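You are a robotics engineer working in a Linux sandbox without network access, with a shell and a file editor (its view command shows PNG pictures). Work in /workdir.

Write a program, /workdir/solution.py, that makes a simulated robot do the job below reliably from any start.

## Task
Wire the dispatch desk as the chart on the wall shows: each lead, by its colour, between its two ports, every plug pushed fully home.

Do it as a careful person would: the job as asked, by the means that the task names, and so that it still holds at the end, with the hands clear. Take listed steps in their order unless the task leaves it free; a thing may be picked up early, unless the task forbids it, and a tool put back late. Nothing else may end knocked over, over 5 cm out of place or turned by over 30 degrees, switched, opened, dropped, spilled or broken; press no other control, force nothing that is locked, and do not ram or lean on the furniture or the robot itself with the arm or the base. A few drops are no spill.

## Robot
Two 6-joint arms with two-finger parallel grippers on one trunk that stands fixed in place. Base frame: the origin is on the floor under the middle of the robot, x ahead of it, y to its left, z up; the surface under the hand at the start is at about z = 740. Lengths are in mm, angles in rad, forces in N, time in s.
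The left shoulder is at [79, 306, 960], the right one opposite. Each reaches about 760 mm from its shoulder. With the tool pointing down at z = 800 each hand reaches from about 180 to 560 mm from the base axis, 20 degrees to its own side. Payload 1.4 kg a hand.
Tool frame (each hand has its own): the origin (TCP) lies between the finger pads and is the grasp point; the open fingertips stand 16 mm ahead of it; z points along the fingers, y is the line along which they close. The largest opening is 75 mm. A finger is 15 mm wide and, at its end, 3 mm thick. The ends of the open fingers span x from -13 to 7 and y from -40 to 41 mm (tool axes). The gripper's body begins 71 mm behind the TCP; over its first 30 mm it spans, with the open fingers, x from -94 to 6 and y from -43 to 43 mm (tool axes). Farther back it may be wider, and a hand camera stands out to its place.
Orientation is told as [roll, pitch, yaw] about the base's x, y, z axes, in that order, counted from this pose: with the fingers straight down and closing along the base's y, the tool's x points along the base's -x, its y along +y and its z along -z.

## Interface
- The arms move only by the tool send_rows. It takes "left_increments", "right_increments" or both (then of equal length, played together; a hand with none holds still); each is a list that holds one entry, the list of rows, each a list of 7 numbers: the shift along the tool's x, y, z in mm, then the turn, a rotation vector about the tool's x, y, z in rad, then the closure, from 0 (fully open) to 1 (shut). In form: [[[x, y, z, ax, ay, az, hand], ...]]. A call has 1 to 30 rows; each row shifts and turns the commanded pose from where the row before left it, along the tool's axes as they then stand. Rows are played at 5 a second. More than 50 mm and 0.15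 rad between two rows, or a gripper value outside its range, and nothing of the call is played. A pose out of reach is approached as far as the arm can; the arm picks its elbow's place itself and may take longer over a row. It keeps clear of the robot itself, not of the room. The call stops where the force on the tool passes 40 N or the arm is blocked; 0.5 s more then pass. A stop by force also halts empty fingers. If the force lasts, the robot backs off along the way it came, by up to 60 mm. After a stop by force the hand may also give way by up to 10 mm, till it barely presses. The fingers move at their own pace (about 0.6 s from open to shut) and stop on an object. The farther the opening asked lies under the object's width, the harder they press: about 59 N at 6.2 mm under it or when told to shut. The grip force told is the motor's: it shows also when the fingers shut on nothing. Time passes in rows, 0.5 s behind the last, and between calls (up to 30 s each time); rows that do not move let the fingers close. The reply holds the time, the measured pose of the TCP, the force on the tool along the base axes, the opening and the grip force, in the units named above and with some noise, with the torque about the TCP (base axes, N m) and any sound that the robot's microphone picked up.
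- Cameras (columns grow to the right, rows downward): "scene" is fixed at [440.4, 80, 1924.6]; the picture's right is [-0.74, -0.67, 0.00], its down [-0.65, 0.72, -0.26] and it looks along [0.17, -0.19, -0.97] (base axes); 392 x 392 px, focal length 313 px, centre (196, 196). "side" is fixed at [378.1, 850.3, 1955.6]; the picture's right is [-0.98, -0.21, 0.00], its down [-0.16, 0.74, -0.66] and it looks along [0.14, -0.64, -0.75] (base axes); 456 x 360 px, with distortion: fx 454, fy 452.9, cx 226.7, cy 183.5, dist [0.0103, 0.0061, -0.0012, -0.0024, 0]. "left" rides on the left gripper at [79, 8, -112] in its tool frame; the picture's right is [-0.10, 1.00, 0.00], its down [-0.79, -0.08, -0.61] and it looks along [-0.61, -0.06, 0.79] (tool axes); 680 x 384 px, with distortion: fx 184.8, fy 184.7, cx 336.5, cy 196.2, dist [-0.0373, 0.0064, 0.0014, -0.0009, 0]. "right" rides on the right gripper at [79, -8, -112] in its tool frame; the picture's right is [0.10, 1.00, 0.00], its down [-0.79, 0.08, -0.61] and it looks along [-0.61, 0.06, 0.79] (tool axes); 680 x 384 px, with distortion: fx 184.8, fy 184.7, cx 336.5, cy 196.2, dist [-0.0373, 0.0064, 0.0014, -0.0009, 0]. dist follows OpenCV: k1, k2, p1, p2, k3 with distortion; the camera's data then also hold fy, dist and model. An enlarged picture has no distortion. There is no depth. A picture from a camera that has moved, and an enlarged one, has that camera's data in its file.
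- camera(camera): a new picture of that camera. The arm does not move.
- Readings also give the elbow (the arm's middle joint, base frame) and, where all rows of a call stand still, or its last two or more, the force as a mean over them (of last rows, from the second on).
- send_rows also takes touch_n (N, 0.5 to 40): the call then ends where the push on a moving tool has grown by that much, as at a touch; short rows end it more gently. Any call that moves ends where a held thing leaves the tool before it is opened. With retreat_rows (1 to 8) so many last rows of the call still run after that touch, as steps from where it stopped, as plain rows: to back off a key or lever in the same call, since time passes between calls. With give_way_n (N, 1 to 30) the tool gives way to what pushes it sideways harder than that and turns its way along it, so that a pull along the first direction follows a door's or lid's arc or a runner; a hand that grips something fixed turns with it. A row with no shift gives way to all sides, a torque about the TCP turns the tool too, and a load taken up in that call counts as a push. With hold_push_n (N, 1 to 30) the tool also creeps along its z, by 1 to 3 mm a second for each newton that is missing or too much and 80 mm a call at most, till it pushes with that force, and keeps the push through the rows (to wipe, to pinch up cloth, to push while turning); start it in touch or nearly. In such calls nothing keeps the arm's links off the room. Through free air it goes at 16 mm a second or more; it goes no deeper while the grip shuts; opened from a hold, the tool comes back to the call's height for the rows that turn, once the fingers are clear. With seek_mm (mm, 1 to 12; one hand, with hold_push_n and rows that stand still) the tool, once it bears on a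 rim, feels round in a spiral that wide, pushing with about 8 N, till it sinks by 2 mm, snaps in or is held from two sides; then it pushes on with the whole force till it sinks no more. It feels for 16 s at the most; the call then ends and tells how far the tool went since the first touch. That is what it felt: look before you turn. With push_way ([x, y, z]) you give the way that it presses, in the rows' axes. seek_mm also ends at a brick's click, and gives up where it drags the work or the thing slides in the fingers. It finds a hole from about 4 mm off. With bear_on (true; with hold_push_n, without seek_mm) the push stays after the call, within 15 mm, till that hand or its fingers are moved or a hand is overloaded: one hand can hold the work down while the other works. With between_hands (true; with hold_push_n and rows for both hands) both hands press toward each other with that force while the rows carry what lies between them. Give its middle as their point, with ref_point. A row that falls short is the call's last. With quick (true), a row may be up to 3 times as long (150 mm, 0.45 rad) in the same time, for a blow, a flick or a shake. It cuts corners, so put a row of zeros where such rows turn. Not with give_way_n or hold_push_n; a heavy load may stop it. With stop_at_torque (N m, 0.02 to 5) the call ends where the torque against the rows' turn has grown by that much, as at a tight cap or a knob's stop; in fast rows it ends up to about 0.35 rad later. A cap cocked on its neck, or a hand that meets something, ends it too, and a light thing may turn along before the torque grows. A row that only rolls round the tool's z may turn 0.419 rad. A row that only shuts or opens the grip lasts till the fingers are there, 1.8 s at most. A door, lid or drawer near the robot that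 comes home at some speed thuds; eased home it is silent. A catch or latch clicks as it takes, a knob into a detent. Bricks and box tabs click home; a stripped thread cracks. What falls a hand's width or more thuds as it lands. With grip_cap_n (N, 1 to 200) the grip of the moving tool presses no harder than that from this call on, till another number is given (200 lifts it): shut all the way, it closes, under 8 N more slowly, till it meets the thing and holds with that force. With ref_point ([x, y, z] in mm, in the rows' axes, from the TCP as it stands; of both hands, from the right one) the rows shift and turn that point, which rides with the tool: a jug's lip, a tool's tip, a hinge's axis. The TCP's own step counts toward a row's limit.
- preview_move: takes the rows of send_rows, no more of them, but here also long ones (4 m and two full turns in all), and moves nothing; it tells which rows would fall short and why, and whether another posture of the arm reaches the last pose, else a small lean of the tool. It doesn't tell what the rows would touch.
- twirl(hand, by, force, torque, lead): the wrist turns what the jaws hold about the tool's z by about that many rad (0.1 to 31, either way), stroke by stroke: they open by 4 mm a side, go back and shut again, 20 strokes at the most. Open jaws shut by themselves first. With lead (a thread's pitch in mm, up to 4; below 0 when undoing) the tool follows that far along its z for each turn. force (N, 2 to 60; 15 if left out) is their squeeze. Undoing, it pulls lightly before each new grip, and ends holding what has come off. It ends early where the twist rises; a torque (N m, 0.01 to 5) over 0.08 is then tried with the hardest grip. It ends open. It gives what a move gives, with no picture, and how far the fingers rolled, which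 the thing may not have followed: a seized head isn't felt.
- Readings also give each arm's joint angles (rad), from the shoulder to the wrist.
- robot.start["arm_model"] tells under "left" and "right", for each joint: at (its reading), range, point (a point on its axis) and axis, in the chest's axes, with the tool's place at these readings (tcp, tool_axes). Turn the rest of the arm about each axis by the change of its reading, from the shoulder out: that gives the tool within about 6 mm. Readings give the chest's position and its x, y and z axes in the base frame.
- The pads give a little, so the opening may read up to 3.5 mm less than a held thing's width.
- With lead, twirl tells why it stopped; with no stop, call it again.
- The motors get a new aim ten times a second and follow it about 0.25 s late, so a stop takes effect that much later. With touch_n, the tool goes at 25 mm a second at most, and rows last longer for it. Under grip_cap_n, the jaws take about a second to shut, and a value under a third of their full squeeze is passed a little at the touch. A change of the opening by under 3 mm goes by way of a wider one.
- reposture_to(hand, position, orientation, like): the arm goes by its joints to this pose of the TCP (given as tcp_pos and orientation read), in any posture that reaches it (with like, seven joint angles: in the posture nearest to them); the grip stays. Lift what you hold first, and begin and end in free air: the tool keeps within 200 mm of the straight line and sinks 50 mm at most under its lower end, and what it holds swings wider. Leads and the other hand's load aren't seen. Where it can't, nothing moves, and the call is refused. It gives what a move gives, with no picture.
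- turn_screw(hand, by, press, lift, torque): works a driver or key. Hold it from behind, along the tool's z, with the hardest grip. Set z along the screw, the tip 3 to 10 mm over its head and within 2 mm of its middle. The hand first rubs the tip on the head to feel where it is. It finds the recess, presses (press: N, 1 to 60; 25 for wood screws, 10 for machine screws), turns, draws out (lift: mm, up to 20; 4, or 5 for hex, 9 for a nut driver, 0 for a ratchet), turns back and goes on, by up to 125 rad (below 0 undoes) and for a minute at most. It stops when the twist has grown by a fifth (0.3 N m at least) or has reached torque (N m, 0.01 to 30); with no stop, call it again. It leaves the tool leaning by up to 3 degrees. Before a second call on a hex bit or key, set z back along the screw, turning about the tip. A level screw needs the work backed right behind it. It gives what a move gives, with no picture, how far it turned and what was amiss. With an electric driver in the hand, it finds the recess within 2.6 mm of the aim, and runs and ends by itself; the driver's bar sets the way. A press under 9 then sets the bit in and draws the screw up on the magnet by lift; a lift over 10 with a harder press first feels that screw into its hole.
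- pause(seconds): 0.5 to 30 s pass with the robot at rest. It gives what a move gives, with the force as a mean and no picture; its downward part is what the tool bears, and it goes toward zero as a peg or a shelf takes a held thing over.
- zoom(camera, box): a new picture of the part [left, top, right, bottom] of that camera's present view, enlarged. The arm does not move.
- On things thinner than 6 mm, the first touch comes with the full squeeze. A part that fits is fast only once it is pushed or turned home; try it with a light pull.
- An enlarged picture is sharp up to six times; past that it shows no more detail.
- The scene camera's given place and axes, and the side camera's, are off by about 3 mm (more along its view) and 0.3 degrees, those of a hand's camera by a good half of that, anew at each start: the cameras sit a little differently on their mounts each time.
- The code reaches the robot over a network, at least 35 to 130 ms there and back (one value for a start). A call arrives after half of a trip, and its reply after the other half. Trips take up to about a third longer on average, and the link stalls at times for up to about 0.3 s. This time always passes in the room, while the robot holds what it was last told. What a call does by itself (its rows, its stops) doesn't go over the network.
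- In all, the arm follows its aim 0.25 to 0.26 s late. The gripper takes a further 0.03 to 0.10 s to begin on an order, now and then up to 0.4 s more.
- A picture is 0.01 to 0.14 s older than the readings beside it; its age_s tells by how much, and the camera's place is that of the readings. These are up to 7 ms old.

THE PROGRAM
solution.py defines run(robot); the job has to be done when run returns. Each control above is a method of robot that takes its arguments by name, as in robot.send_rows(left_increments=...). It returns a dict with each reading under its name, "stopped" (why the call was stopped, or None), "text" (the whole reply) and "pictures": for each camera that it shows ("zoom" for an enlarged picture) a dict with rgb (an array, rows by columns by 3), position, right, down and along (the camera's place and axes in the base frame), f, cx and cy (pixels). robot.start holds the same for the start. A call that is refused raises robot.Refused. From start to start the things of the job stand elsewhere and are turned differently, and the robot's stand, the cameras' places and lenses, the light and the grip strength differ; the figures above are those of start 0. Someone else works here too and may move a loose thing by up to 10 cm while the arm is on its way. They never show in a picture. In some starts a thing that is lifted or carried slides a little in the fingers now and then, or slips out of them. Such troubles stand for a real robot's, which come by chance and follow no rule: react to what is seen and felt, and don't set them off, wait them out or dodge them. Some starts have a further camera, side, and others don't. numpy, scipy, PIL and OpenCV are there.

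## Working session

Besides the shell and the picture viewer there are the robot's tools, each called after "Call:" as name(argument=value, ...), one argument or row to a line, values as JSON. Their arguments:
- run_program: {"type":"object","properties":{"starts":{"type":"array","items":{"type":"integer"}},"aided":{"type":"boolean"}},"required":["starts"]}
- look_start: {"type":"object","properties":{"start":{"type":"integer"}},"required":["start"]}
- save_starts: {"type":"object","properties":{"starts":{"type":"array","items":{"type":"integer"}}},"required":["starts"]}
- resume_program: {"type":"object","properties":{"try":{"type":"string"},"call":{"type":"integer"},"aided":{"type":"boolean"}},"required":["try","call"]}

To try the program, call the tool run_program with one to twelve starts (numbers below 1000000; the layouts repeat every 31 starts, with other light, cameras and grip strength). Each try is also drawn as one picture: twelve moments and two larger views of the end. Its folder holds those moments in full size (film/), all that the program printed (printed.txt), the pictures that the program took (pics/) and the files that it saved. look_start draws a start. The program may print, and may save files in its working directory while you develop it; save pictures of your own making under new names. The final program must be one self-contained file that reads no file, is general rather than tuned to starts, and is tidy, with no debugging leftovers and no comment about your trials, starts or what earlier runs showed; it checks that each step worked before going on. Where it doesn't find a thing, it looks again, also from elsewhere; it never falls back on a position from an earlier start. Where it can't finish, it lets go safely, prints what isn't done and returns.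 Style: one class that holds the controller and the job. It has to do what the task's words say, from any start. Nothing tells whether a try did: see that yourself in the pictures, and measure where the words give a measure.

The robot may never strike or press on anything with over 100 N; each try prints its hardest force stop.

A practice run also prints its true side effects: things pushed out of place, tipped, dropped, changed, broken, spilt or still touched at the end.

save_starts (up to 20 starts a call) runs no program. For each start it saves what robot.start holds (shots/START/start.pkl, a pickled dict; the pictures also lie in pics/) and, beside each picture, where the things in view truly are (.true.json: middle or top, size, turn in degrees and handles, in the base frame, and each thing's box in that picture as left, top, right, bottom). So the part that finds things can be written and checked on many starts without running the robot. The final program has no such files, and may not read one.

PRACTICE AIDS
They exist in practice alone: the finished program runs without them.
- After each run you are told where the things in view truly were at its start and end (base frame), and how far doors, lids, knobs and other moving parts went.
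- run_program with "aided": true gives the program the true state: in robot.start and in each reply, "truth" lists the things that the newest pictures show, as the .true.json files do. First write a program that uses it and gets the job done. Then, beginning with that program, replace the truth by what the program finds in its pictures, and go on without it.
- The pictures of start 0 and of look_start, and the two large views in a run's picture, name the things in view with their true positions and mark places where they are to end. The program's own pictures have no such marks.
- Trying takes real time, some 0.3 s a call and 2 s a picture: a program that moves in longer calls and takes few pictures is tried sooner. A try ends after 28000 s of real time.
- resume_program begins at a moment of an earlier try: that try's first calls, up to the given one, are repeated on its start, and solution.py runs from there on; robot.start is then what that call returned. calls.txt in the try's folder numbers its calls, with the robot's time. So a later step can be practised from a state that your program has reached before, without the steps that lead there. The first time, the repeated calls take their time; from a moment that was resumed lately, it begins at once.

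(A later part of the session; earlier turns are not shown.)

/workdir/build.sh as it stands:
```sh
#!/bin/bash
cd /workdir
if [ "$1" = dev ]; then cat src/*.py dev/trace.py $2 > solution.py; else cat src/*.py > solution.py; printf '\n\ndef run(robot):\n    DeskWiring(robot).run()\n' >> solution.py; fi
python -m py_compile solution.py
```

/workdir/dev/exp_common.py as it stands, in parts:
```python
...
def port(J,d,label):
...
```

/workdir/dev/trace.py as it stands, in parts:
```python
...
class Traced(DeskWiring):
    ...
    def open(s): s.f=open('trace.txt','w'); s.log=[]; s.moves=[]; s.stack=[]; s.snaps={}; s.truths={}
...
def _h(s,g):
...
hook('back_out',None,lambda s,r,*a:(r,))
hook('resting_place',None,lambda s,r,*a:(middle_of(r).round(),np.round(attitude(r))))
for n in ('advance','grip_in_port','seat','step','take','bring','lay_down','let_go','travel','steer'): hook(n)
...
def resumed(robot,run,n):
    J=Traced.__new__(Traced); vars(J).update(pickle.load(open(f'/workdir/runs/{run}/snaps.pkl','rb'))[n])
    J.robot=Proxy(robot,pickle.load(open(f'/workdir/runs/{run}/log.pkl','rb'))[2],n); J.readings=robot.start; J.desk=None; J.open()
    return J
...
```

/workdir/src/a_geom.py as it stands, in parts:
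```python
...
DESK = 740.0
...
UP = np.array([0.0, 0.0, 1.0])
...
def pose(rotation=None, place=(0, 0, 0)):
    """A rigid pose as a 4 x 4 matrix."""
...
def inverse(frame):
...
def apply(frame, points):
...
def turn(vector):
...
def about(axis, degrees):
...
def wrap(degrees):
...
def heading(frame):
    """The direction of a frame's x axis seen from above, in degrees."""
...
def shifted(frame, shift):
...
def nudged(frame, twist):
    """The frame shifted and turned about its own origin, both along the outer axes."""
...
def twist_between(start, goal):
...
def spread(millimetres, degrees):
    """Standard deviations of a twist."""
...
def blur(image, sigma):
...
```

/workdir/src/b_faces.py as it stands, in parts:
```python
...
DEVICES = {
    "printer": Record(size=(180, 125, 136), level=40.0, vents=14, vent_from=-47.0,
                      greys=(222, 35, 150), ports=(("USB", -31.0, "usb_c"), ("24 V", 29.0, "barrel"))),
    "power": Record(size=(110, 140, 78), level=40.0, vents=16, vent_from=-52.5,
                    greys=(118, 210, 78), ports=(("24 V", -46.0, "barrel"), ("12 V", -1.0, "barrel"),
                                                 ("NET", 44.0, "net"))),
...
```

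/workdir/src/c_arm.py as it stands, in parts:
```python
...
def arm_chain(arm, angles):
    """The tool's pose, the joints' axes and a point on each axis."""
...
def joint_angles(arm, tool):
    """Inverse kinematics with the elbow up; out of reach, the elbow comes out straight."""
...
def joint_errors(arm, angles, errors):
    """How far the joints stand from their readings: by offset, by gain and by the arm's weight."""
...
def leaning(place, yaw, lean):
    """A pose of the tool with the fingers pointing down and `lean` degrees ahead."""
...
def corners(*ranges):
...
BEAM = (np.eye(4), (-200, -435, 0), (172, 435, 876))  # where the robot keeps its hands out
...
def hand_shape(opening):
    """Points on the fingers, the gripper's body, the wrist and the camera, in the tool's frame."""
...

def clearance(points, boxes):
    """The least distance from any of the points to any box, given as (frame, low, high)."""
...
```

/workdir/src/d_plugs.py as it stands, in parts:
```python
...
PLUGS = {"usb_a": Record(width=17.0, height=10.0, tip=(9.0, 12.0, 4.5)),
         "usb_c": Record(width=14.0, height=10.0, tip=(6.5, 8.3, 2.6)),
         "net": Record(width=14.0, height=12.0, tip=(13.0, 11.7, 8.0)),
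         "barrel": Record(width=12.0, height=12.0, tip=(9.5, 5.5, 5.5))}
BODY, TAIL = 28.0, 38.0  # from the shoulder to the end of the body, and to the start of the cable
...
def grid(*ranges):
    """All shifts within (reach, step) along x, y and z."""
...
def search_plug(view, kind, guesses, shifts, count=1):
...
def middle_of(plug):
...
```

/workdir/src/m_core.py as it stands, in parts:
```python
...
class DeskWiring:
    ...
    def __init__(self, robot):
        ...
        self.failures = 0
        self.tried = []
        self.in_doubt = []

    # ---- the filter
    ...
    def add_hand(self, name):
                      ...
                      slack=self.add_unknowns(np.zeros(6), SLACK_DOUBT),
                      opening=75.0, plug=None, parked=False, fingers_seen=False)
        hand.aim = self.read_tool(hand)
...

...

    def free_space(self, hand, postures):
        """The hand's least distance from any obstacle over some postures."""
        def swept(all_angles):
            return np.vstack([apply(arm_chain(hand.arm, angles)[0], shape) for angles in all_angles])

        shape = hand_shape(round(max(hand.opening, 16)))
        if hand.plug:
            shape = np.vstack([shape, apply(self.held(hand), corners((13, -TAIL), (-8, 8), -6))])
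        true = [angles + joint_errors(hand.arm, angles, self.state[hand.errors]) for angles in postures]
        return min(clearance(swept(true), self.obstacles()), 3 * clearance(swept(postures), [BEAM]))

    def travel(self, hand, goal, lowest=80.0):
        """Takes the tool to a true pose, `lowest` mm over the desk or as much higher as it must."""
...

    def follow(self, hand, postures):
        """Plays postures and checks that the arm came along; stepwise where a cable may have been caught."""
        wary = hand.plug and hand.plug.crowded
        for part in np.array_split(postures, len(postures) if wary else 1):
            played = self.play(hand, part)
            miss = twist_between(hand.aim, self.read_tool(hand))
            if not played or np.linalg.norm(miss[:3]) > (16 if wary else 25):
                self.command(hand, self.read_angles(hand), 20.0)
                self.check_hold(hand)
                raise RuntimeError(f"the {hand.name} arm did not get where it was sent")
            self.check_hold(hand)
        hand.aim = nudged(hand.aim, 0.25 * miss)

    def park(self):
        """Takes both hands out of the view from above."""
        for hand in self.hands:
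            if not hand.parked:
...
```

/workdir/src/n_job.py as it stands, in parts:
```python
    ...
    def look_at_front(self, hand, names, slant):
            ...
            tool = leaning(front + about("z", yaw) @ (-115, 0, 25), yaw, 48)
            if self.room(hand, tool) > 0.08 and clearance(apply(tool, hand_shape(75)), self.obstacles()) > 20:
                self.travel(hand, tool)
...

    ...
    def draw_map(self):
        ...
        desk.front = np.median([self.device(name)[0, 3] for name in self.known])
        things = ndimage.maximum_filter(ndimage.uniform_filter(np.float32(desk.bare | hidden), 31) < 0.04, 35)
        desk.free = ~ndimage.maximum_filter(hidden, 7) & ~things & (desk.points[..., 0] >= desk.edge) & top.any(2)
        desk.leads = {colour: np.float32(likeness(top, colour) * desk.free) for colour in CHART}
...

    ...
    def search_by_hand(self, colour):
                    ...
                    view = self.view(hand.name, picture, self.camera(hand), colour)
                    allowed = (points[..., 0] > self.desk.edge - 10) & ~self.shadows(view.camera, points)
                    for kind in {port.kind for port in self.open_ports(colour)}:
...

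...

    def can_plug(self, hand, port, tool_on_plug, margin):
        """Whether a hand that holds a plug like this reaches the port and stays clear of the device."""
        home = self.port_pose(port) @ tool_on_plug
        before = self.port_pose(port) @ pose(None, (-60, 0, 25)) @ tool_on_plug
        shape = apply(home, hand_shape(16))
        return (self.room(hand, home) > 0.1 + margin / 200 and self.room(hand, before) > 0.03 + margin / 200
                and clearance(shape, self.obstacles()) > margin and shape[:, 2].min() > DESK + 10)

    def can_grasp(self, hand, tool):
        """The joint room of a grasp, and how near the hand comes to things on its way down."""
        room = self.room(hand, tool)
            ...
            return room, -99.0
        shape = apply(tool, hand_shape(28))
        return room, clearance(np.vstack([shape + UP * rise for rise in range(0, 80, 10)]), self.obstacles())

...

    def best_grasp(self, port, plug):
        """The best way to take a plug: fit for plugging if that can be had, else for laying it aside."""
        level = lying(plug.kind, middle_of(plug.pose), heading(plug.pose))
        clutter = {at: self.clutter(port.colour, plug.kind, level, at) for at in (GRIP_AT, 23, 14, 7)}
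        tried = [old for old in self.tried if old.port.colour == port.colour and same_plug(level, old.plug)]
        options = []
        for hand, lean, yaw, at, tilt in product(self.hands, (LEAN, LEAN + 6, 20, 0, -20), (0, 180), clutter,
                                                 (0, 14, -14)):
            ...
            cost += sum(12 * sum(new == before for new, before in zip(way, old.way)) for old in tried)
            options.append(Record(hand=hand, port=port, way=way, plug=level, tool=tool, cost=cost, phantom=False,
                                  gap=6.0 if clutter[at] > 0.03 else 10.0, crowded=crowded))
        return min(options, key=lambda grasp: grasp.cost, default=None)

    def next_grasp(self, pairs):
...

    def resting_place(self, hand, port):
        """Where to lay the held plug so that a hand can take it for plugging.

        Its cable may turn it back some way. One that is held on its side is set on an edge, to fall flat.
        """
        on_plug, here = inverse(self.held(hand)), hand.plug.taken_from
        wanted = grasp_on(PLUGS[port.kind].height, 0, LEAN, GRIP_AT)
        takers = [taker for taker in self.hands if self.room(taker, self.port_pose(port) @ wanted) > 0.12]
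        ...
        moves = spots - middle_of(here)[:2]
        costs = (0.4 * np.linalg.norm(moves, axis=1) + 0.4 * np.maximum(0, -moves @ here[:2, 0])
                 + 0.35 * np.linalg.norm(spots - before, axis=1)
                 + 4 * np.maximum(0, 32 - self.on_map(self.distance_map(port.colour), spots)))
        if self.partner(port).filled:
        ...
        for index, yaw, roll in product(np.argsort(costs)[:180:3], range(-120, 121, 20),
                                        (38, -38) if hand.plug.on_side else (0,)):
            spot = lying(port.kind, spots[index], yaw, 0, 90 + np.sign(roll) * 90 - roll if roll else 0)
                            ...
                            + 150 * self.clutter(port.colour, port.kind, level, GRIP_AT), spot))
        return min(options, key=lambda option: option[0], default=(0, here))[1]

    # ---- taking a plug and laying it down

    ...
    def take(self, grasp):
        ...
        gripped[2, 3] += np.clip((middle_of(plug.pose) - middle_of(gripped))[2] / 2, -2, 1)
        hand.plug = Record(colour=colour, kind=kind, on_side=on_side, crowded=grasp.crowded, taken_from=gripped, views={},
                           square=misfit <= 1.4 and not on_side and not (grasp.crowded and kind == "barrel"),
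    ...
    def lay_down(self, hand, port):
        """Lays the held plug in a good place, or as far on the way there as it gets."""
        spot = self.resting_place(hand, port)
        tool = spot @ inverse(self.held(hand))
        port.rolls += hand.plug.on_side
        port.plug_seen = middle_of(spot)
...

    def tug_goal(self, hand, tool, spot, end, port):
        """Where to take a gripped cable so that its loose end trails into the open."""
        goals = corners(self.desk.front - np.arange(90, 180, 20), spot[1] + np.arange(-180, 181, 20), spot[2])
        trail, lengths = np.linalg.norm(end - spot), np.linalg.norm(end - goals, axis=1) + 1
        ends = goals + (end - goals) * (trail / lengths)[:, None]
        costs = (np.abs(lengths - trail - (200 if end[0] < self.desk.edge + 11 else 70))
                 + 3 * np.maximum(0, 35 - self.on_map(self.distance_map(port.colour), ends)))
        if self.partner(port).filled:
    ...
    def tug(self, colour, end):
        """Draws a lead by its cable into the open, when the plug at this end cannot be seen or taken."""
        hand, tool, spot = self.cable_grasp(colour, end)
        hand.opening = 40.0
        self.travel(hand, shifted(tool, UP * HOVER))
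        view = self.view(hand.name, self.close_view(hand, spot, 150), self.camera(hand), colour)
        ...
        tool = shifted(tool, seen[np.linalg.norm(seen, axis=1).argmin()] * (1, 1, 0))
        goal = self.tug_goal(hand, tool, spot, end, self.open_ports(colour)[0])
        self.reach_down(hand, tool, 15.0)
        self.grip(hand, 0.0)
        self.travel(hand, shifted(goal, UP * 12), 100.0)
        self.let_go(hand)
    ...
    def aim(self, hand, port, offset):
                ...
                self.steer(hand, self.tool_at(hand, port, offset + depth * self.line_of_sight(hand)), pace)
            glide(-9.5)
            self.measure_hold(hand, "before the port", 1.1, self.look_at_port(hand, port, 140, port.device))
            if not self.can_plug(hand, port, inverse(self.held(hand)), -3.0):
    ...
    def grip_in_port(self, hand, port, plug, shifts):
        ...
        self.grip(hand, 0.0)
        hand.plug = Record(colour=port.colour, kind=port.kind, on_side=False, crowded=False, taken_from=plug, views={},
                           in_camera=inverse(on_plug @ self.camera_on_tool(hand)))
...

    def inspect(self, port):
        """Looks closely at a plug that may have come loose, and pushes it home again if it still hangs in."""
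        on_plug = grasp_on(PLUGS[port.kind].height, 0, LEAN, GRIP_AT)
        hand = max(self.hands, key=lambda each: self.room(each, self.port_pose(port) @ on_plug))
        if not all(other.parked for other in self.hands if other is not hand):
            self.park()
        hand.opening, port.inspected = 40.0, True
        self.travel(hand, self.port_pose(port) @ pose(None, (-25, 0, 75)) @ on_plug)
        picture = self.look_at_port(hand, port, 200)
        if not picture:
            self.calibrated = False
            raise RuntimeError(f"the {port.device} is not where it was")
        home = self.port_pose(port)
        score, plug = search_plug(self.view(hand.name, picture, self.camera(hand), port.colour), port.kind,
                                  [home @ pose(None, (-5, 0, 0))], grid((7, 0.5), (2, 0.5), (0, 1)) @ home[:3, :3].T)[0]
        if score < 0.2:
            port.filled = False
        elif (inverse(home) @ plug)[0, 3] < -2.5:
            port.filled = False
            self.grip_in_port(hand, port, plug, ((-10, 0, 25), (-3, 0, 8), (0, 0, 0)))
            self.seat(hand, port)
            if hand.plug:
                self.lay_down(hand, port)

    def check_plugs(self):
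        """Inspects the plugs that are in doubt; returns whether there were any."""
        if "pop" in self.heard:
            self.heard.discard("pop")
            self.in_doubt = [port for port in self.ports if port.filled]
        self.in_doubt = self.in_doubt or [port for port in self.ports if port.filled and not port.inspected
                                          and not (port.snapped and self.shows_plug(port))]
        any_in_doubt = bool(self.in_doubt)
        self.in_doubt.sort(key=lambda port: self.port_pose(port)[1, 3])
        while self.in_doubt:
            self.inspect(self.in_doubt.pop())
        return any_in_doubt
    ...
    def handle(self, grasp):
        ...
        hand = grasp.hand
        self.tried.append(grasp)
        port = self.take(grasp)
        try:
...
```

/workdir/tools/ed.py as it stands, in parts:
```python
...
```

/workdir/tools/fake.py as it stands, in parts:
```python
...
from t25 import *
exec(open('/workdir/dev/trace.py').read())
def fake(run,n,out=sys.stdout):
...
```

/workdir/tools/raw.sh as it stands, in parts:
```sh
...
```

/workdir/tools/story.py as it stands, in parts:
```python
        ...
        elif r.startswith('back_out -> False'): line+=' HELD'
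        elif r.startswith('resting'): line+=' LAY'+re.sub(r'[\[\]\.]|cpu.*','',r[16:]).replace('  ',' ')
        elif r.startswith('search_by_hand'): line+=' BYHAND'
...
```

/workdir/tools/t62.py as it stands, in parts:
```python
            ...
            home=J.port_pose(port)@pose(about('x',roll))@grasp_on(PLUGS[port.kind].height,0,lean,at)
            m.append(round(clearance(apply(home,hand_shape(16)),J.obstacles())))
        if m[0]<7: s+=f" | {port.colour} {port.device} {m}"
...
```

View /workdir/view/a.png

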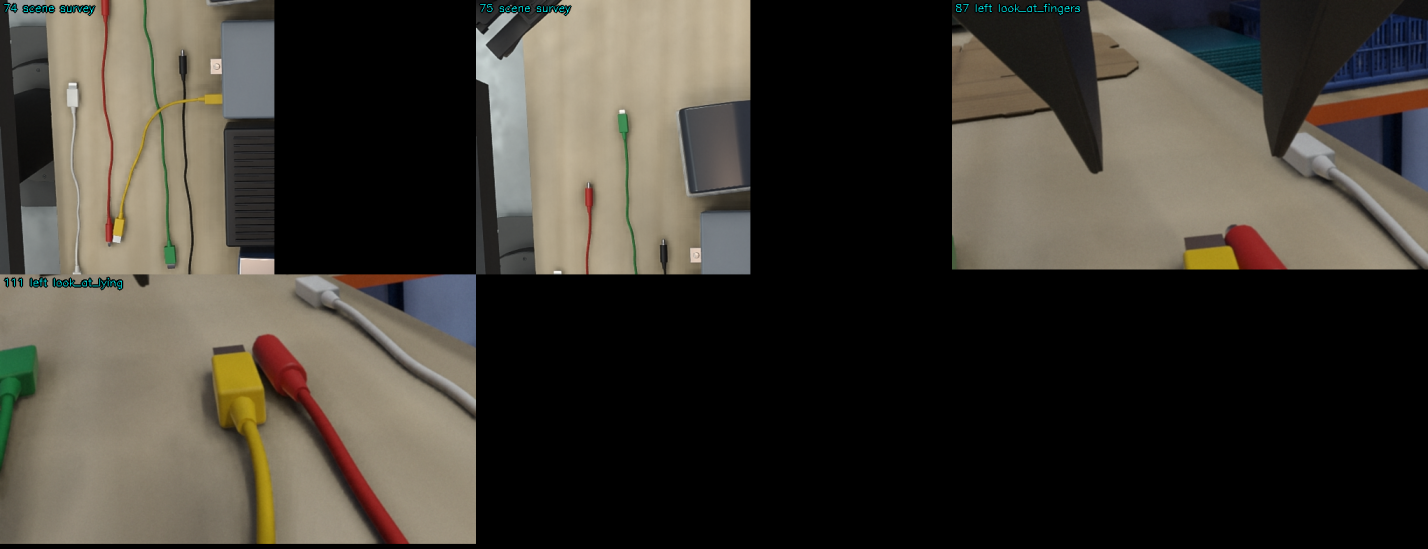

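```bash
cd /workdir
python - <<'E'
exec(open('tools/ed.py').read())
C='src/c_arm.py'
sub(C,'''def clearance(points, boxes):''','''def hand_points(arm, tool, opening):
    """Points on the hand at a pose and on the wrist's motor, which does not roll with it."""
    motor = corners(-90, (-28, 28), (-28, 28)) @ turn(UP * joint_angles(arm, tool)[5]) + arm.wrist
    return apply(tool, np.vstack([hand_shape(opening), motor]))


def clearance(points, boxes):''')
method(M,'obstacles','''
    def box(self, name):
        depth, width, height = DEVICES[name].size
        return self.device(name), (0, -width / 2, 0), (depth, width / 2, height)

    def obstacles(self):
        """The devices and the plugs in them, as boxes."""
        return ([self.box(name) for name in sorted(self.known)]
                + [(self.port_pose(port), (-TAIL - 2, -9, -6), (0, 9, 6)) for port in self.ports if port.filled])
''')
method(M,'free_space','''
    def free_space(self, hand, postures):
        """The least distance of the hand and its plug from any obstacle over some postures."""
        def swept(all_angles):
            tools = [arm_chain(hand.arm, angles)[0] for angles in all_angles]
            return np.vstack([part for tool in tools
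                              for part in (hand_points(hand.arm, tool, round(max(hand.opening, 16))), apply(tool, load))])

        load = apply(self.held(hand), corners((13, -TAIL), (-8, 8), -6)) if hand.plug else np.zeros((1, 3))
        true = [angles + joint_errors(hand.arm, angles, self.state[hand.errors]) for angles in postures]
        return min(clearance(swept(true), self.obstacles()), 3 * clearance(swept(postures), [BEAM]))
''')
method(M,'follow','''
    def follow(self, hand, postures):
        """Plays postures and checks that the arm came along; stepwise where a cable may get caught."""
        for part in np.array_split(postures, len(postures) if hand.wary and hand.opening == 0 else 1):
            self.check_lag(hand, self.play(hand, part))
        hand.aim = nudged(hand.aim, 0.25 * twist_between(hand.aim, self.read_tool(hand)))

    def check_lag(self, hand, played=True):
        """Eases off and gives up the move where something holds the hand back."""
        lag = twist_between(hand.aim, self.read_tool(hand)) / (spread(16, 3) if hand.opening == 0 else spread(25, 6))
        if not played or np.linalg.norm(lag.reshape(2, 3), axis=1).max() > 1:
            self.command(hand, self.read_angles(hand), 20.0)
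            self.check_hold(hand)
            raise RuntimeError(f"something held the {hand.name} arm back")
        self.check_hold(hand)
''')
sub(M,'parked=False, fingers_seen=False)','parked=False, wary=False, fingers_seen=False)')
sub(M,'''        self.tried = []
''','''        self.tried = []
        self.tugged = None
''')
sub(N,'clearance(apply(tool, hand_shape(75)), self.obstacles()) > 20','clearance(hand_points(hand.arm, tool, 75), self.obstacles()) > 20')
sub(N,'''        things = ndimage.maximum_filter(ndimage.uniform_filter(np.float32(desk.bare | hidden), 31) < 0.04, 35)
        desk.free = ~ndimage.maximum_filter(hidden, 7) & ~things &''','''        desk.things = ndimage.maximum_filter(ndimage.uniform_filter(np.float32(desk.bare | hidden), 41) < 0.07, 45)
        desk.free = ~ndimage.maximum_filter(hidden, 7) & ~desk.things &''')
method(N,'can_plug','''
    def can_plug(self, hand, port, tool_on_plug, margin):
        """Whether a hand that holds a plug like this reaches the port and stays clear of the devices."""
        home = self.port_pose(port) @ tool_on_plug
        before = self.port_pose(port) @ pose(None, (-60, 0, 25)) @ tool_on_plug
        shape = apply(home, hand_shape(16))
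        return (self.room(hand, home) > 0.1 + margin / 200 and self.room(hand, before) > 0.03 + margin / 200
                and min(clearance(shape, [self.box(port.device)]), clearance(shape, self.obstacles()) + 7) > margin
                and shape[:, 2].min() > DESK + 10)
''')
sub(N,'        shape = apply(tool, hand_shape(28))\n','        shape = hand_points(hand.arm, tool, 28)\n')
sub(N,'''pace)
            glide(-9.5)''','''pace)
                self.check_lag(hand)
            glide(-9.5)''')
E
cat > tools/t66.py <<'E'
from fake import *
import io
ims=[]
for run in sorted(glob.glob('runs/01[89]_*')):
    run=run[5:]; log=load(run)[0]; n=[e['n'] for e in log if e['name']=='scene'][3]
    J,e=fake(run,n,io.StringIO()); ims.append(label(mapview(J),run))
sheet(ims,3,'view/a.png',0.5)
E
python tools/t66.py
```

```text
(no output)
```

View /workdir/view/a.png

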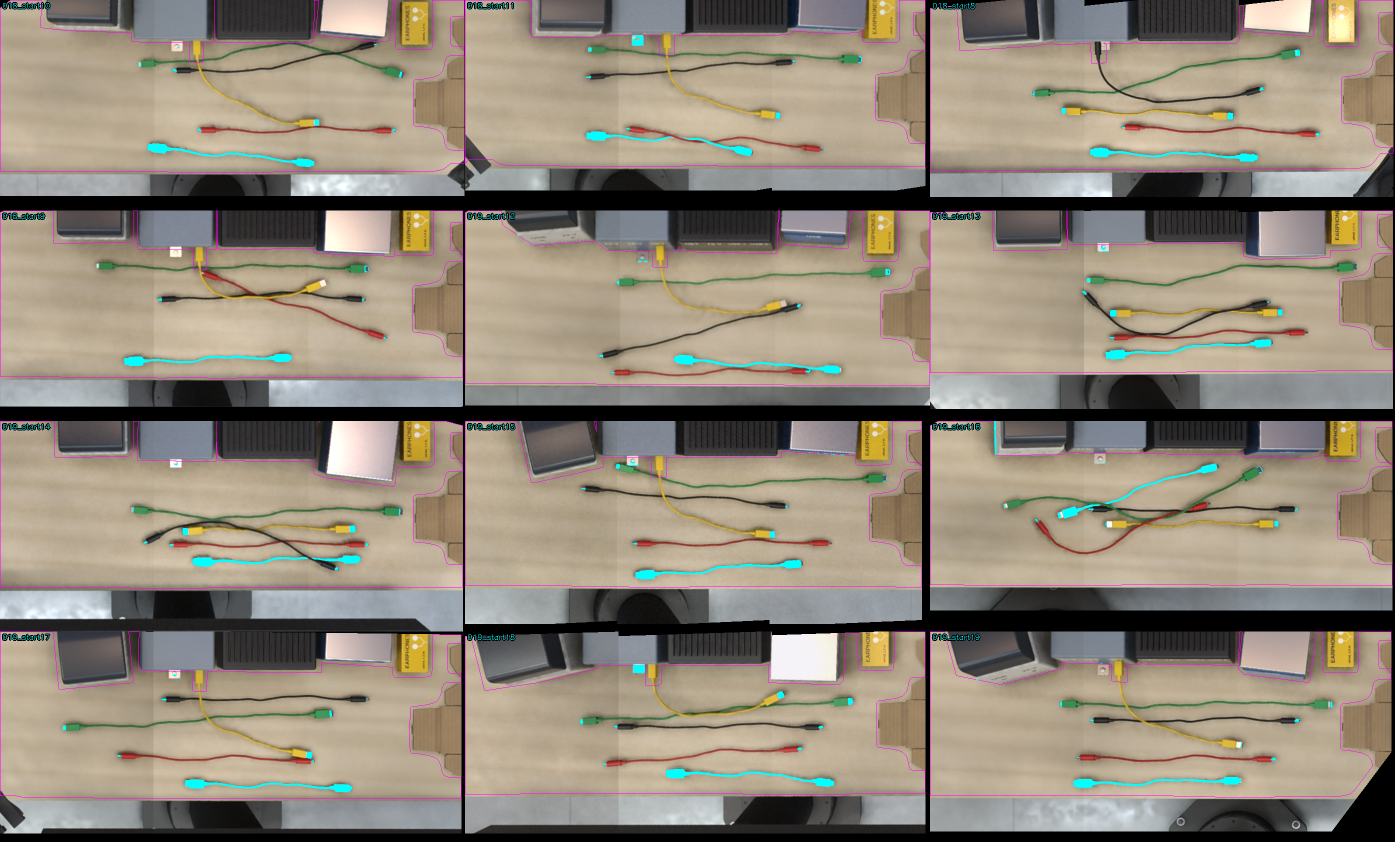

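```bash
cd /workdir && cat > tools/t67.py <<'E'
from fake import *
import io
out=[]
for run in sys.argv[2:]:
    log,moves,st=load(run); globals()['load']; sc=[e['n'] for e in log if e['name']=='scene'][::3]
    import fake as F; F.load=lambda r:(log,moves,st)
    for n,m in zip(sc,sc[1:]+[9999]):
        es=[e for e in log if n<e['n']<m and e['stack'][-1]=='look_at_lying']
        if not es: continue
        J,_=fake(run,n,io.StringIO()); e=es[0]; col=e['port']['colour']; g=e['guess']
        spots=apply(g,corners(range(-32,-3),(-3,0,3),0)); cnt={c:int((J.on_map(l,spots)>0.5).sum()) for c,l in J.desk.leads.items() if c!=col}
        wired=sum(J.desk.leads[p.colour] for p in J.ports if p.filled and p.colour!=col)+0*J.desk.leads[col]
        near=(ndimage.maximum_filter(blur(wired,1.0)>0.5,21)&(J.desk.leads[col]>0.5)).sum()
        if max(cnt.values())>=2:
            im=np.pad(mapview(J),((60,60),(60,60),(0,0))); c=np.int32(middle_of(g)[:2]-J.desk.points[0,0,:2])+60
            out.append(label(cv2.resize(im[c[0]-50:c[0]+50,c[1]-50:c[1]+50],None,fx=2,fy=2),f"{run[9:]}:{n+2} {col[:2]} {max(cnt,key=cnt.get)[:2]}{max(cnt.values())}"))
        print(int(near>10),end='')
    print()
pickle.dump(out,open(sys.argv[1],'wb'))
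E
export OMP_NUM_THREADS=1; (python tools/t67.py /tmp/a.pkl 018_start8 018_start9 018_start10 018_start11 019_start12 019_start13 016_start4 016_start6 & python tools/t67.py /tmp/b.pkl 019_start14 019_start15 019_start16 019_start17 019_start18 019_start19 016_start5 016_start7; wait); cd tools; python -c "
from lib import *
sheet(pickle.load(open('/tmp/a.pkl','rb'))+pickle.load(open('/tmp/b.pkl','rb')),7,'/workdir/view/a.png')"
```

```text
001111101000
00111111111000
000111111101000
0011111011111000
0011101100111
0000111111011111100011111
0011111111111111
000111111111
00011111110100
00111111111111111000111
0000001111111111111
00011111001000
00111111011100
00101111011000
0011111111001
00111111111111
```

View /workdir/view/a.png

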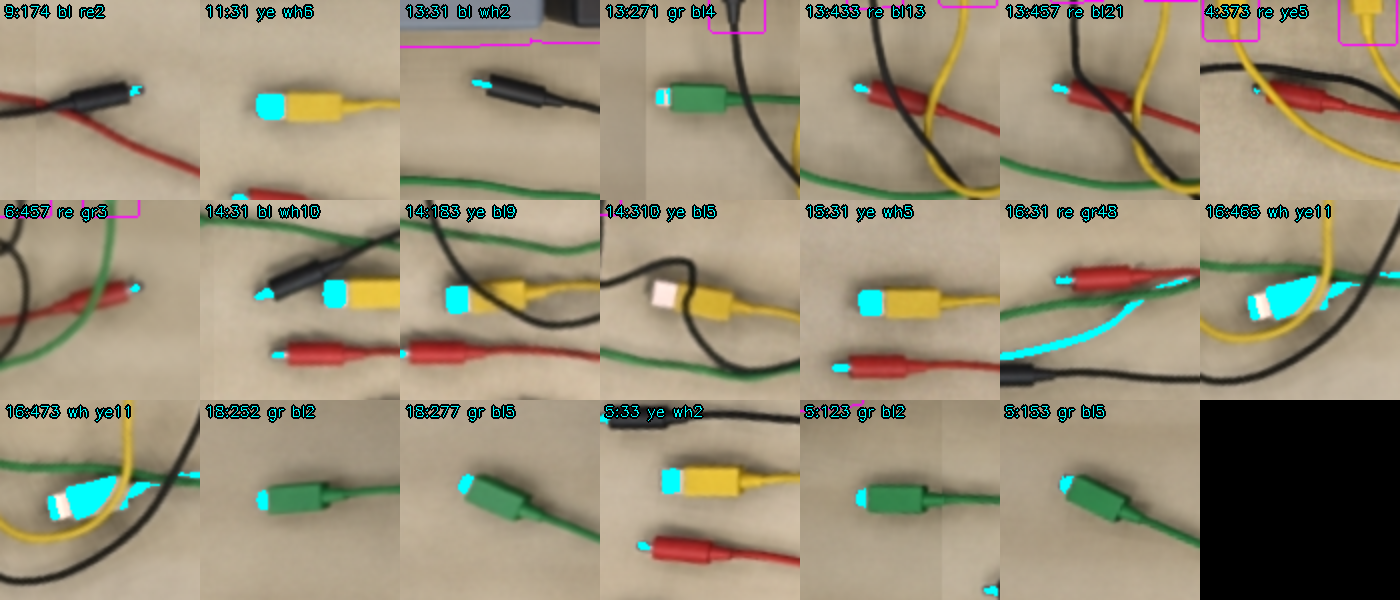

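```bash
cd /workdir && python - <<'E'
exec(open('tools/ed.py').read())
sub(N,'''    def best_grasp(self, port, plug):''','''    def covered(self, colour, kind, plug):
        """Whether another lead runs over a plug, where it would be caught between the fingers."""
        beside = np.outer((-1, 1), np.arange(3, 9) + PLUGS[kind].width / 2).ravel()
        zones = [apply(plug, corners(range(-32, -2), across, 0)) for across in ((-3, 0, 3), beside)]
        return any(all((self.on_map(lead, zone) > 0.45).sum() >= least for zone, least in zip(zones, (4, 14)))
                   for name, lead in self.desk.leads.items() if name != colour)

    def meets_wiring(self, colour):
        """Whether a lead touches another one that is plugged in."""
        wired = np.any([self.desk.leads[port.colour] > 0.5 for port in self.ports
                        if port.filled and port.colour != colour], axis=0)
        return (ndimage.maximum_filter(self.desk.leads[colour] > 0.5, 15) & wired).sum() > 20

    def best_grasp(self, port, plug):''')
sub(N,'''        clutter = {at: self.clutter(''','''        if self.tugged != port.colour and self.covered(port.colour, plug.kind, level):
            return None
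        clutter = {at: self.clutter(''')
sub(N,'''cost=cost, phantom=False,
                                  gap=6.0 if clutter[at] > 0.03 else 10.0, crowded=crowded))
        return min(options, key=lambda grasp: grasp.cost, default=None)
''','''cost=cost, direct=direct,
                                  gap=6.0 if clutter[at] > 0.03 else 10.0, crowded=crowded, phantom=False))
        options.sort(key=lambda grasp: grasp.cost)
        if not options or options[0].direct:
            return next(iter(options), None)
        return min({grasp.hand.name: grasp for grasp in options[::-1] if not grasp.direct}.values(),
                   key=lambda grasp: grasp.cost + 0.5 * self.resting_place(
                       grasp.hand, port, level, inverse(level) @ grasp.tool, False)[0])
''')
sub(N,'''    def resting_place(self, hand, port):
        """Where to lay the held plug so that a hand can take it for plugging.
''','''    def resting_place(self, hand, port, here, on_plug, on_side):
        """Where to lay a plug taken from here so that a hand can take it for plugging, as (cost, pose).
''')
sub(N,'''        on_plug, here = inverse(self.held(hand)), hand.plug.taken_from
''','')
sub(N,'(38, -38) if hand.plug.on_side else (0,)','(38, -38) if on_side else (0,)')
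sub(N,'''        costs = (0.4 * np.linalg.norm(moves, axis=1) +''','''        berth = 32 + 0.5 * np.maximum(0, spots[:, 0] - self.desk.front + 150)
        costs = (0.4 * np.linalg.norm(moves, axis=1) +''')
sub(N,'4 * np.maximum(0, 32 - self.on_map','4 * np.maximum(0, berth - self.on_map')
sub(N,'return min(options, key=lambda option: option[0], default=(0, here))[1]','return min(options, key=lambda option: option[0], default=(999, here))')
sub(N,'''        spot = self.resting_place(hand, port)
        tool = spot @ inverse(self.held(hand))
''','''        on_plug = inverse(self.held(hand))
        spot = self.resting_place(hand, port, hand.plug.taken_from, on_plug, hand.plug.on_side)[1]
        tool = spot @ on_plug
''')
sub(N,'on_side=on_side, crowded=grasp.crowded, taken_from','on_side=on_side, taken_from')
sub(N,'on_side=False, crowded=False, taken_from','on_side=False, taken_from')
sub(N,'''        self.tried.append(grasp)
''','''        hand.wary, self.tugged = grasp.crowded or self.meets_wiring(grasp.port.colour), None
        self.tried.append(grasp)
''')
sub(N,'''        hand, tool, spot = self.cable_grasp(colour, end)
        hand.opening = 40.0
''','''        self.tugged = colour
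        hand, tool, spot = self.cable_grasp(colour, end)
        hand.opening, hand.wary = 40.0, True
''')
sub(N,'''        goals = corners(self.desk.front - np.arange(90, 180, 20), spot[1] + np.arange(-180, 181, 20), spot[2])''','''        goals = corners(self.desk.front - np.arange(90, 220, 20), spot[1] + np.arange(-180, 181, 20), spot[2])''')
sub(N,'''    def tug_goal(self, hand, tool, spot, end, port):
        """Where to take a gripped cable so that its loose end trails into the open."""''','''    def tug_goal(self, hand, tool, spot, end, port, reach):
        """Where to take a gripped cable so that its loose end trails about `reach` mm into the open."""''')
sub(N,'''(np.abs(lengths - trail - (200 if end[0] < self.desk.edge + 11 else 70))
''','''(np.abs(lengths - trail - reach) + 0.5 * (np.linalg.norm(goals - spot, axis=1) + trail - lengths)
''')
sub(N,'''        goal = self.tug_goal(hand, tool, spot, end, self.open_ports(colour)[0])
''','''        reach, lift = (200, 100.0) if end[0] < self.desk.edge + 11 else (70, 50.0)
        goal = self.tug_goal(hand, tool, spot, end, self.open_ports(colour)[0], reach)
''')
sub(N,'shifted(goal, UP * 12), 100.0)','shifted(goal, UP * 12), lift)')
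sub(N,'''allowed = (points[..., 0] > self.desk.edge - 10) & ~self.shadows(view.camera, points)''','''allowed = (points[..., 0] > self.desk.edge - 10) & ~(self.shadows(view.camera, points) | self.desk.things)''')
method(N,'inspect','''
    def inspect(self, port):
        """Looks at a plug that may have come loose, and pushes it home again if it still hangs in.

        One that does not stand out from its device is also looked at from above, against the desk.
        """
        def seen(picture):
            home = self.port_pose(port)
            return search_plug(self.view(hand.name, picture, self.camera(hand), port.colour), port.kind,
                               [home @ pose(about("z", yaw), (-5, 0, 0)) for yaw in range(-12, 13, 4)],
                               grid((7, 0.5), (3, 0.5), (0, 1)) @ home[:3, :3].T)[0]

        on_plug = grasp_on(PLUGS[port.kind].height, 0, LEAN, GRIP_AT)
        hand = max(self.hands, key=lambda each: self.room(each, self.port_pose(port) @ on_plug))
        if not all(other.parked for other in self.hands if other is not hand):
            self.park()
        hand.opening, port.inspected = 40.0, True
        before = self.port_pose(port) @ pose(None, (-25, 0, 75)) @ on_plug
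        self.travel(hand, before)
        picture = self.look_at_port(hand, port, 200)
        if not picture:
            self.calibrated = False
            raise RuntimeError(f"the {port.device} is not where it was")
        score, plug = seen(picture)
        if score < 0.5:
            self.travel(hand, self.port_pose(port) @ leaning((-35, 0, 85), -50 * hand.side, 5))
            score, plug = seen(self.close_view(hand, middle_of(self.port_pose(port)), 150))
            self.travel(hand, before)
        port.filled = score > 0.4 and (inverse(self.port_pose(port)) @ plug)[0, 3] > -2.5
        if score > 0.4 and not port.filled:
            self.grip_in_port(hand, port, plug, ((-10, 0, 25), (-3, 0, 8), (0, 0, 0)))
            self.seat(hand, port)
            if hand.plug:
                self.lay_down(hand, port)
''')
sub('dev/trace.py',"lambda s,r,*a:(middle_of(r).round(),np.round(attitude(r))))","lambda s,r,h,*a:(middle_of(r[1]).round(),np.round(attitude(r[1])),h.name[0],round(r[0])))")
sub('dev/trace.py',"J.desk=None; J.open()","J.desk=None; J.open(); vars(J).setdefault('tugged',None); [vars(h).setdefault('wary',False) for h in J.hands]")
sub('tools/story.py',"elif r.startswith('resting'):","elif r.startswith('resting') and re.match(r'\\[\\d+ \\d+\\]   ',l):")
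E
./build.sh dev; cat > tools/t68.py <<'E'
from fake import *
import io
for a in sys.argv[1:]:
    run,n=a.split(':'); o=io.StringIO(); J,e=fake(run,int(n)-2,o); c=J.next_lead(); t=time.time()
    pairs=J.assign(c,DeskWiring.search_from_above(J,c)); g=J.next_grasp(pairs)
    print(a,c,g and _h(J,g)[1:] ,round(time.time()-t,1)); print(*[l for l in o.getvalue().split('\n') if 'resting' in l],sep='\n')
E
sed -i 's/^from fake import \*$/from fake import *\nfrom fake import _h/' tools/t68.py; python tools/t68.py 019_start13:408 019_start13:433 019_start16:583 019_start16:465 019_start14:183 019_start15:429 019_start15:355 019_start14:450 019_start18:355 019_start18:379
```

```text
019_start13:408 red ('printer', ('left', -20, 0, 14, 0), 10.0, '', 125, array([323., 144.]), 92) 4.0
[3 646]  resting_place -> [354. 293. 746.] [60.  0.  0.] l 100 cpu 2.4
[3 646]  resting_place -> [354. 157. 746.] [40.  0.  0.] r 202 
019_start13:433 red ('power', ('left', 40.0, 0, 19.0, 0), 10.0, '', 0, array([ 347., -176.]), -103) 0.6

019_start16:583 green ('printer', ('right', 0, 0, 14, 0), 6.0, '', 117, array([417.,  44.]), 136) 8.4
[3 868]  resting_place -> [385. 102. 745.] [-60.   0.   0.] r 148 cpu 1.2
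[3 868]  resting_place -> [385. 204. 745.] [60.  0.  0.] l 203 cpu 1.7
[3 868]  resting_place -> [ 385. -374.  745.] [-80.   0.   0.] r 119 cpu 4.4
019_start16:465 white None 0.2

019_start14:183 yellow ('computer', ('right', 40.0, 0, 19.0, 0), 10.0, '', 17, array([ 320., -313.]), -90) 0.7

019_start15:429 red ('power', ('left', 40.0, 0, 19.0, 0), 10.0, '', 0, array([329., -55.]), -97) 0.5

019_start15:355 red ('printer', ('left', -20, 0, 14, 0), 10.0, '', 128, array([335., 103.]), 91) 4.6
[3 523]  resting_place -> [359. 275. 746.] [60.  0.  0.] l 127 cpu 2.5
[3 523]  resting_place -> [337. 173. 746.] [40.  0.  0.] r 194 cpu 1.1
019_start14:450 green ('printer', ('left', -20, 0, 14, 0), 10.0, '', 125, array([359.,  93.]), 85) 5.8
[3 697]  resting_place -> [357. 261. 745.] [40.  0.  0.] l 114 cpu 2.6
[3 697]  resting_place -> [346. 159. 745.] [20.  0.  0.] r 138 cpu 1.4
019_start18:355 red ('printer', ('left', 0, 0, 14, 0), 10.0, '', 115, array([263., 225.]), 95) 5.1
[3 528]  resting_place -> [287. 347. 746.] [80.  0.  0.] l 104 cpu 2.9
[3 528]  resting_place -> [364. 245. 746.] [60.  0.  0.] r 150 cpu 1.0
019_start18:379 red ('printer', ('left', 20, 0, 14, 0), 6.0, '', 121, array([338., 249.]), 61) 4.8
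[3 568]  resting_place -> [298. 347. 746.] [80.  0.  0.] l 95 cpu 2.6
[3 568]  resting_place -> [298. 296. 746.] [60.  0.  0.] r 114 
```

```bash
cd /workdir && python - <<'E'
exec(open('tools/ed.py').read())
s=open(N).read()
a=s.index("        options = []\n        for index, yaw, roll in product"); b=s.index("    # ---- taking a plug")
s=s[:a]+'''        best = 999, here
        for index, yaw, roll in product(np.argsort(costs)[:240:3], range(-120, 121, 20), (38, -38) if on_side else (0,)):
            level = lying(port.kind, spots[index], yaw)
            untwists = roll * (level[:2, 1] @ (anchor - spots[index])) * (-1) ** (port.rolls // 2) <= 0
            cost = costs[index] + 0.5 * abs(wrap(yaw - heading(here))) + 0.1 * abs(yaw) + 150 * (not untwists)
            if cost > best[0]:
                continue
            trailing = np.degrees(np.arctan2(*(spots[index] - apply(here, (-125, 0, 0))[:2])[::-1]))
            sprung = lying(port.kind, spots[index], yaw + np.clip(0.7 * wrap(trailing - yaw), -27, 27))
            for plug in (level, sprung):
                cost += 200 * max(0, 0.4 - max([self.room(taker, plug @ wanted) for taker in takers], default=0))
            if cost > best[0]:
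                continue
            spot = lying(port.kind, spots[index], yaw, 0, 90 + np.sign(roll) * 90 - roll if roll else 0)
            room, space = self.can_grasp(hand, spot @ on_plug)
            cost += (200 * max(0, 0.15 - room) + 150 * self.clutter(port.colour, port.kind, level, GRIP_AT)
                     + 13 * max(0, 18 - clearance(apply(level @ wanted, hand_shape(28)), self.obstacles())))
            if space >= 14 and cost < best[0]:
                best = cost, spot
        return best

'''+s[b:]
open(N,'w').write(s)
import pickle
for r in('019_start13','019_start14','019_start16'): print(list(pickle.load(open(f'runs/{r}/snaps.pkl','rb'))))
E
python tools/t68.py 019_start13:408 019_start16:583 019_start18:379
echo "def run(robot):
    global CAP; CAP=600
    go(resumed(robot,'019_start13',514))" > /tmp/x.py; ./build.sh dev /tmp/x.py
```

```text
[0, 52, 89, 132, 179, 221, 267, 294, 327, 366, 404, 429, 453, 514, 532, 559, 569, 578, 617, 642, 687, 725, 733, 741, 749, 757, 790]
[0, 53, 138, 179, 279, 382, 446, 473, 512, 538, 575, 622, 661, 699, 739]
[0, 85, 126, 166, 215, 257, 296, 335, 373, 413, 461, 469, 493, 520, 579, 605, 634, 679, 716, 740, 777]
019_start13:408 red ('printer', ('left', -20, 0, 14, 0), 10.0, '', 125, array([323., 144.]), 92) 2.5
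[3 646]  resting_place -> [354. 293. 746.] [60.  0.  0.] l 100 
[3 646]  resting_place -> [354. 157. 746.] [40.  0.  0.] r 202 cpu 1.1
019_start16:583 green ('printer', ('right', 0, 0, 14, 0), 6.0, '', 117, array([417.,  44.]), 136) 3.9
[3 868]  resting_place -> [385. 102. 745.] [-60.   0.   0.] r 148 
[3 868]  resting_place -> [385. 204. 745.] [60.  0.  0.] l 203 cpu 1.3
[3 868]  resting_place -> [ 385. -374.  745.] [-80.   0.   0.] r 119 
019_start18:379 red ('printer', ('left', 20, 0, 14, 0), 6.0, '', 121, array([338., 249.]), 61) 2.2
[3 568]  resting_place -> [298. 347. 746.] [80.  0.  0.] l 95 
[3 568]  resting_place -> [298. 296. 746.] [60.  0.  0.] r 114 
```

Call:
resume_program(
  try="019_start13",
  call=514,
  aided=true,
)

```text
start 13: the program ran to its end; ended at 1410 s after 362 calls; force stops 0; side effects: none; picture: runs/020_start13/film.png
truly, at the start (base frame, mm): white lead middle [303.0, 3.0, 743.0]; white plug middle [293.0, 148.0, 745.0], turned 4.0 degrees; white plug middle [314.0, -141.0, 745.0], turned -176.0 degrees; red lead middle [331.0, -35.0, 743.0]; red plug middle [328.0, 141.0, 746.0], turned 1.0 degrees; red plug middle [336.0, -211.0, 746.0], turned -179.0 degrees; yellow lead middle [376.0, -10.0, 743.0]; yellow plug middle [376.0, 138.0, 746.0], turned 0.0 degrees; yellow plug middle [376.0, -157.0, 746.0], turned -180.0 degrees; black lead middle [432.0, -73.0, 744.0]; black plug middle [486.0, 105.0, 746.0], turned -14.0 degrees; black plug middle [395.0, -254.0, 746.0], turned 177.0 degrees; green lead middle [453.0, -60.0, 742.0]; green plug middle [441.0, 187.0, 745.0], turned -2.0 degrees; green plug middle [465.0, -309.0, 745.0], turned -177.0 degrees; brown order box left inner wall middle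 [395.0, -330.0, 741.0], turned to -0.0 degrees (shut 90.0, open 0.0)
truly, at the end (base frame, mm): white lead middle [413.0, -101.0, 773.0]; white plug middle [498.0, -48.0, 780.0], turned -95.0 degrees; white plug middle [475.0, -171.0, 780.0], turned -89.0 degrees; red lead middle [447.0, 224.0, 766.0]; red plug middle [498.0, 296.0, 780.0], turned 86.0 degrees; red plug middle [506.0, 220.0, 780.0], turned 91.0 degrees; yellow lead middle [440.0, 137.0, 771.0]; yellow plug middle [507.0, 131.0, 780.0], turned -91.0 degrees; yellow plug middle [511.0, 81.0, 780.0], turned -97.0 degrees; black lead middle [431.0, 173.0, 766.0]; black plug middle [478.0, 207.0, 747.0], turned -113.0 degrees; black plug middle [503.0, 40.0, 780.0], turned -98.0 degrees; green lead middle [410.0, 180.0, 756.0]; green plug middle [498.0, 355.0, 780.0], turned -89.0 degrees; green plug middle [502.0, -4.0, 780.0], turned -96.0 degrees; brown order box front wall middle [325.0, -488.0, 741.0], turned to 0.0 degrees (shut 90.0, open 0.0)
truly, parts that move: brown order box left inner wall turns from 90 (shut) to 0 (open) degrees: -0 at the start, -0 to -0 on the way, -0 at the end; brown order box front wall turns from 90 (shut) to 0 (open) degrees: 0 at the start, 0 to 0 on the way, 0 at the end; brown order box left front ear turns from 90 (shut) to 0 (open) degrees: -0 at the start, -0 to -0 on the way, -0 at the end
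Setback: the black plug does not lie as it was seen.
Setback: the black plug does not lie as it was seen.
Setback: the black plug does not lie as it was seen.
Setback: the black plug does not lie as it was seen.
Setback: the black plug does not lie as it was seen.
Setback: the black plug does not lie as it was seen.
Setback: the black plug does not lie as it was seen.
Setback: the black plug does not lie as it was seen.
time cap
```

```bash
cd /workdir; python tools/story.py 020_start13;  tools/raw.sh 020_start13 514 999 'inspect ->|search_' | head -20
```

```text
020_start13
518/808 inspect green printer:.
520/812 inspect red printer:.
522/814 inspect black power:.
527/824 inspect yellow power:.
529/826 inspect yellow computer:.
531/828 inspect black computer:.
536/839 inspect green computer:. LAY 365 54 746 -80 0 0 l 120  LAY 365 54 746 -80 0 0 r 120 
542/847 red power L 20 0 14 0 10 115 405 8 -132: h.98(p22 r-1) h.92(p18 r10) d0.8 w10.5 LAY 365 54 746 -80 0 0 l 124  d1.4
580/899 red power L 40 0 19 0 10 0 351 15 -112: h.95 h.96 d1 w10.7 m1.9. m1.5. m1.4 OK LAY 387 -184 745 -60 0 0 r 67  LAY 376 -150 745 -40 0 0 l 64 
651/975 white scale L 20 0 14 0 10 115 313 -141 -86: h.98 d2.2 w12.8 LAY 365 -133 745 -40 0 0 l 69  d0.1
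676/1020 white scale R 40 0 19 0 10 0 361 -127 -45: h.98 d-0.2 w12.8 m1.5. m1.5. m1.5.. m1.5.. m1.6 OK
731/1092 white computer R 40 0 19 0 10 0 278 14 117: h.82 d0.6 w15.8 m1.0. m1.4. m1.5. OK
770/1147 black computer L 40 0 19 0 10 96 499 35 -7: h !!the black plug does not lie as it was
778/1163 black computer R 46 0 19 0 10 136 499 35 -7: h !!the black plug does not lie as it was
786/1181 black computer L 40 0 23 0 10 182 499 35 -7: h !!the black plug does not lie as it was
794/1197 black computer R 46 0 19 0 10 220 499 35 -7: h !!the black plug does not lie as it was
823/1290 find_devices -> 508.1 32:
826/1290 black computer L 40 0 23 0 10 247 497 36 -8: f? h !!the black plug does not lie as it was
835/1307 black computer R 46 0 19 0 10 284 497 37 -7: f? h !!the black plug does not lie as it was
844/1324 black computer L 40 0 23 0 10 330 497 37 -7: f? h !!the black plug does not lie as it was
853/1340 black computer R 46 0 19 0 10 368 497 37 -7: f? h !!the black plug does not lie as it was
[520 812] inspect True 
[522 814] inspect True 
[527 824] inspect False 
[529 826] inspect True 
[531 828] inspect True cpu 1.9
[536 839] inspect False 
[538 841] inspect True 
[542 847] search_from_above red (barrel 405 8 -132 m0.93) 
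[580 899] search_from_above red (barrel 351 15 -112 m0.98) 
[651 975] search_from_above white (usb_a 314 -140 -83 m0.80)(usb_c 313 -141 -86 m0.93)(usb_a 290 150 95 m0.95)(usb_a 290 150 95 m0.96)(usb_a 313 -140 -85 m0.67)(usb_c 290
[676 1020] search_from_above white (usb_a 361 -126 -41 m0.82)(usb_c 361 -127 -45 m0.88)(usb_a 288 136 81 m0.96)(usb_a 362 -126 -42 m0.75)(usb_a 288 136 81 m0.96)(usb_c 28
[731 1092] search_from_above white (usb_a 278 14 116 m0.93)(usb_a 278 14 117 m0.93) 
[770 1147] search_from_above black (barrel 499 35 -7 m0.96)(barrel 476 209 -22 m0.70)(barrel 476 209 -22 m0.72) 
[778 1163] search_from_above black (barrel 499 35 -7 m0.96)(barrel 476 210 -22 m0.72)(barrel 476 209 -22 m0.72) 
[786 1181] search_from_above black (barrel 499 35 -7 m0.96)(barrel 476 210 -22 m0.72)(barrel 476 209 -22 m0.72) 
[794 1197] search_from_above black (barrel 499 35 -7 m0.96)(barrel 476 209 -22 m0.70)(barrel 476 209 -22 m0.72) 
[826 1290] search_from_above black (barrel 497 36 -8 m0.96)(barrel 473 211 -22 m0.74)(barrel 474 211 -22 m0.71) 
[835 1307] search_from_above black (barrel 497 37 -7 m0.96)(barrel 473 211 -22 m0.71)(barrel 474 211 -22 m0.72) 
[844 1324] search_from_above black (barrel 497 37 -7 m0.96)(barrel 473 211 -22 m0.71)(barrel 474 211 -22 m0.72) 
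[853 1340] search_from_above black (barrel 497 37 -7 m0.95)(barrel 473 211 -22 m0.71)(barrel 474 211 -22 m0.72) 
```

```bash
cd /workdir && cat > tools/t69.py <<'E'
from t25 import *
log,moves,st=load(sys.argv[1]); ims=[]
for e in log:
    if 'inspect' in e['stack']:
        J,h=setup(e,st); port=Record(**e['port']); p=pic(e); home=J.port_pose(port); v=J.view(h.name,p,J.camera(h),port.colour)
        s,g=search_plug(v,port.kind,[home@pose(about("z",y),(-5,0,0)) for y in range(-12,13,4)],grid((7,.5),(3,.5),(0,1))@home[:3,:3].T)[0]
        print(e['n'],port.colour,port.device,round(s,2),(inverse(home)@g)[:3,3].round(1),J.desk_colours[h.name])
        if port.colour=='black':
            im=p['rgb'].copy(); draw_plug(im,p,port.kind,inverse(J.camera(h))@g); ims+=[label(im,str(e['n'])),label(np.uint8(np.dstack([v.like]*3)*255),'')]
sheet(ims,4,'view/a.png',0.5)
E
python tools/t69.py 020_start13
```

```text
520 green printer 0.69 [-4. -3.  0.] [172. 161. 138.]
522 red printer 0.96 [-2.  2.  0.] [133. 133. 128.]
524 black power 0.17 [-4. -3.  0.] [116. 105.  84.]
526 black power 0.06 [-2.5 -2.   0. ] [131. 120.  97.]
529 yellow power 0.95 [-2.5  0.5  0. ] [112. 101.  81.]
531 yellow computer 0.01 [2. 3. 0.] [132. 121.  99.]
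533 black computer 0.13 [-12.  -3.   0.] [143. 131. 107.]
535 black computer 0.15 [-12.   0.   0.] [143. 133. 110.]
538 green computer 0.83 [-2.  -0.5  0. ] [138. 127. 104.]
```

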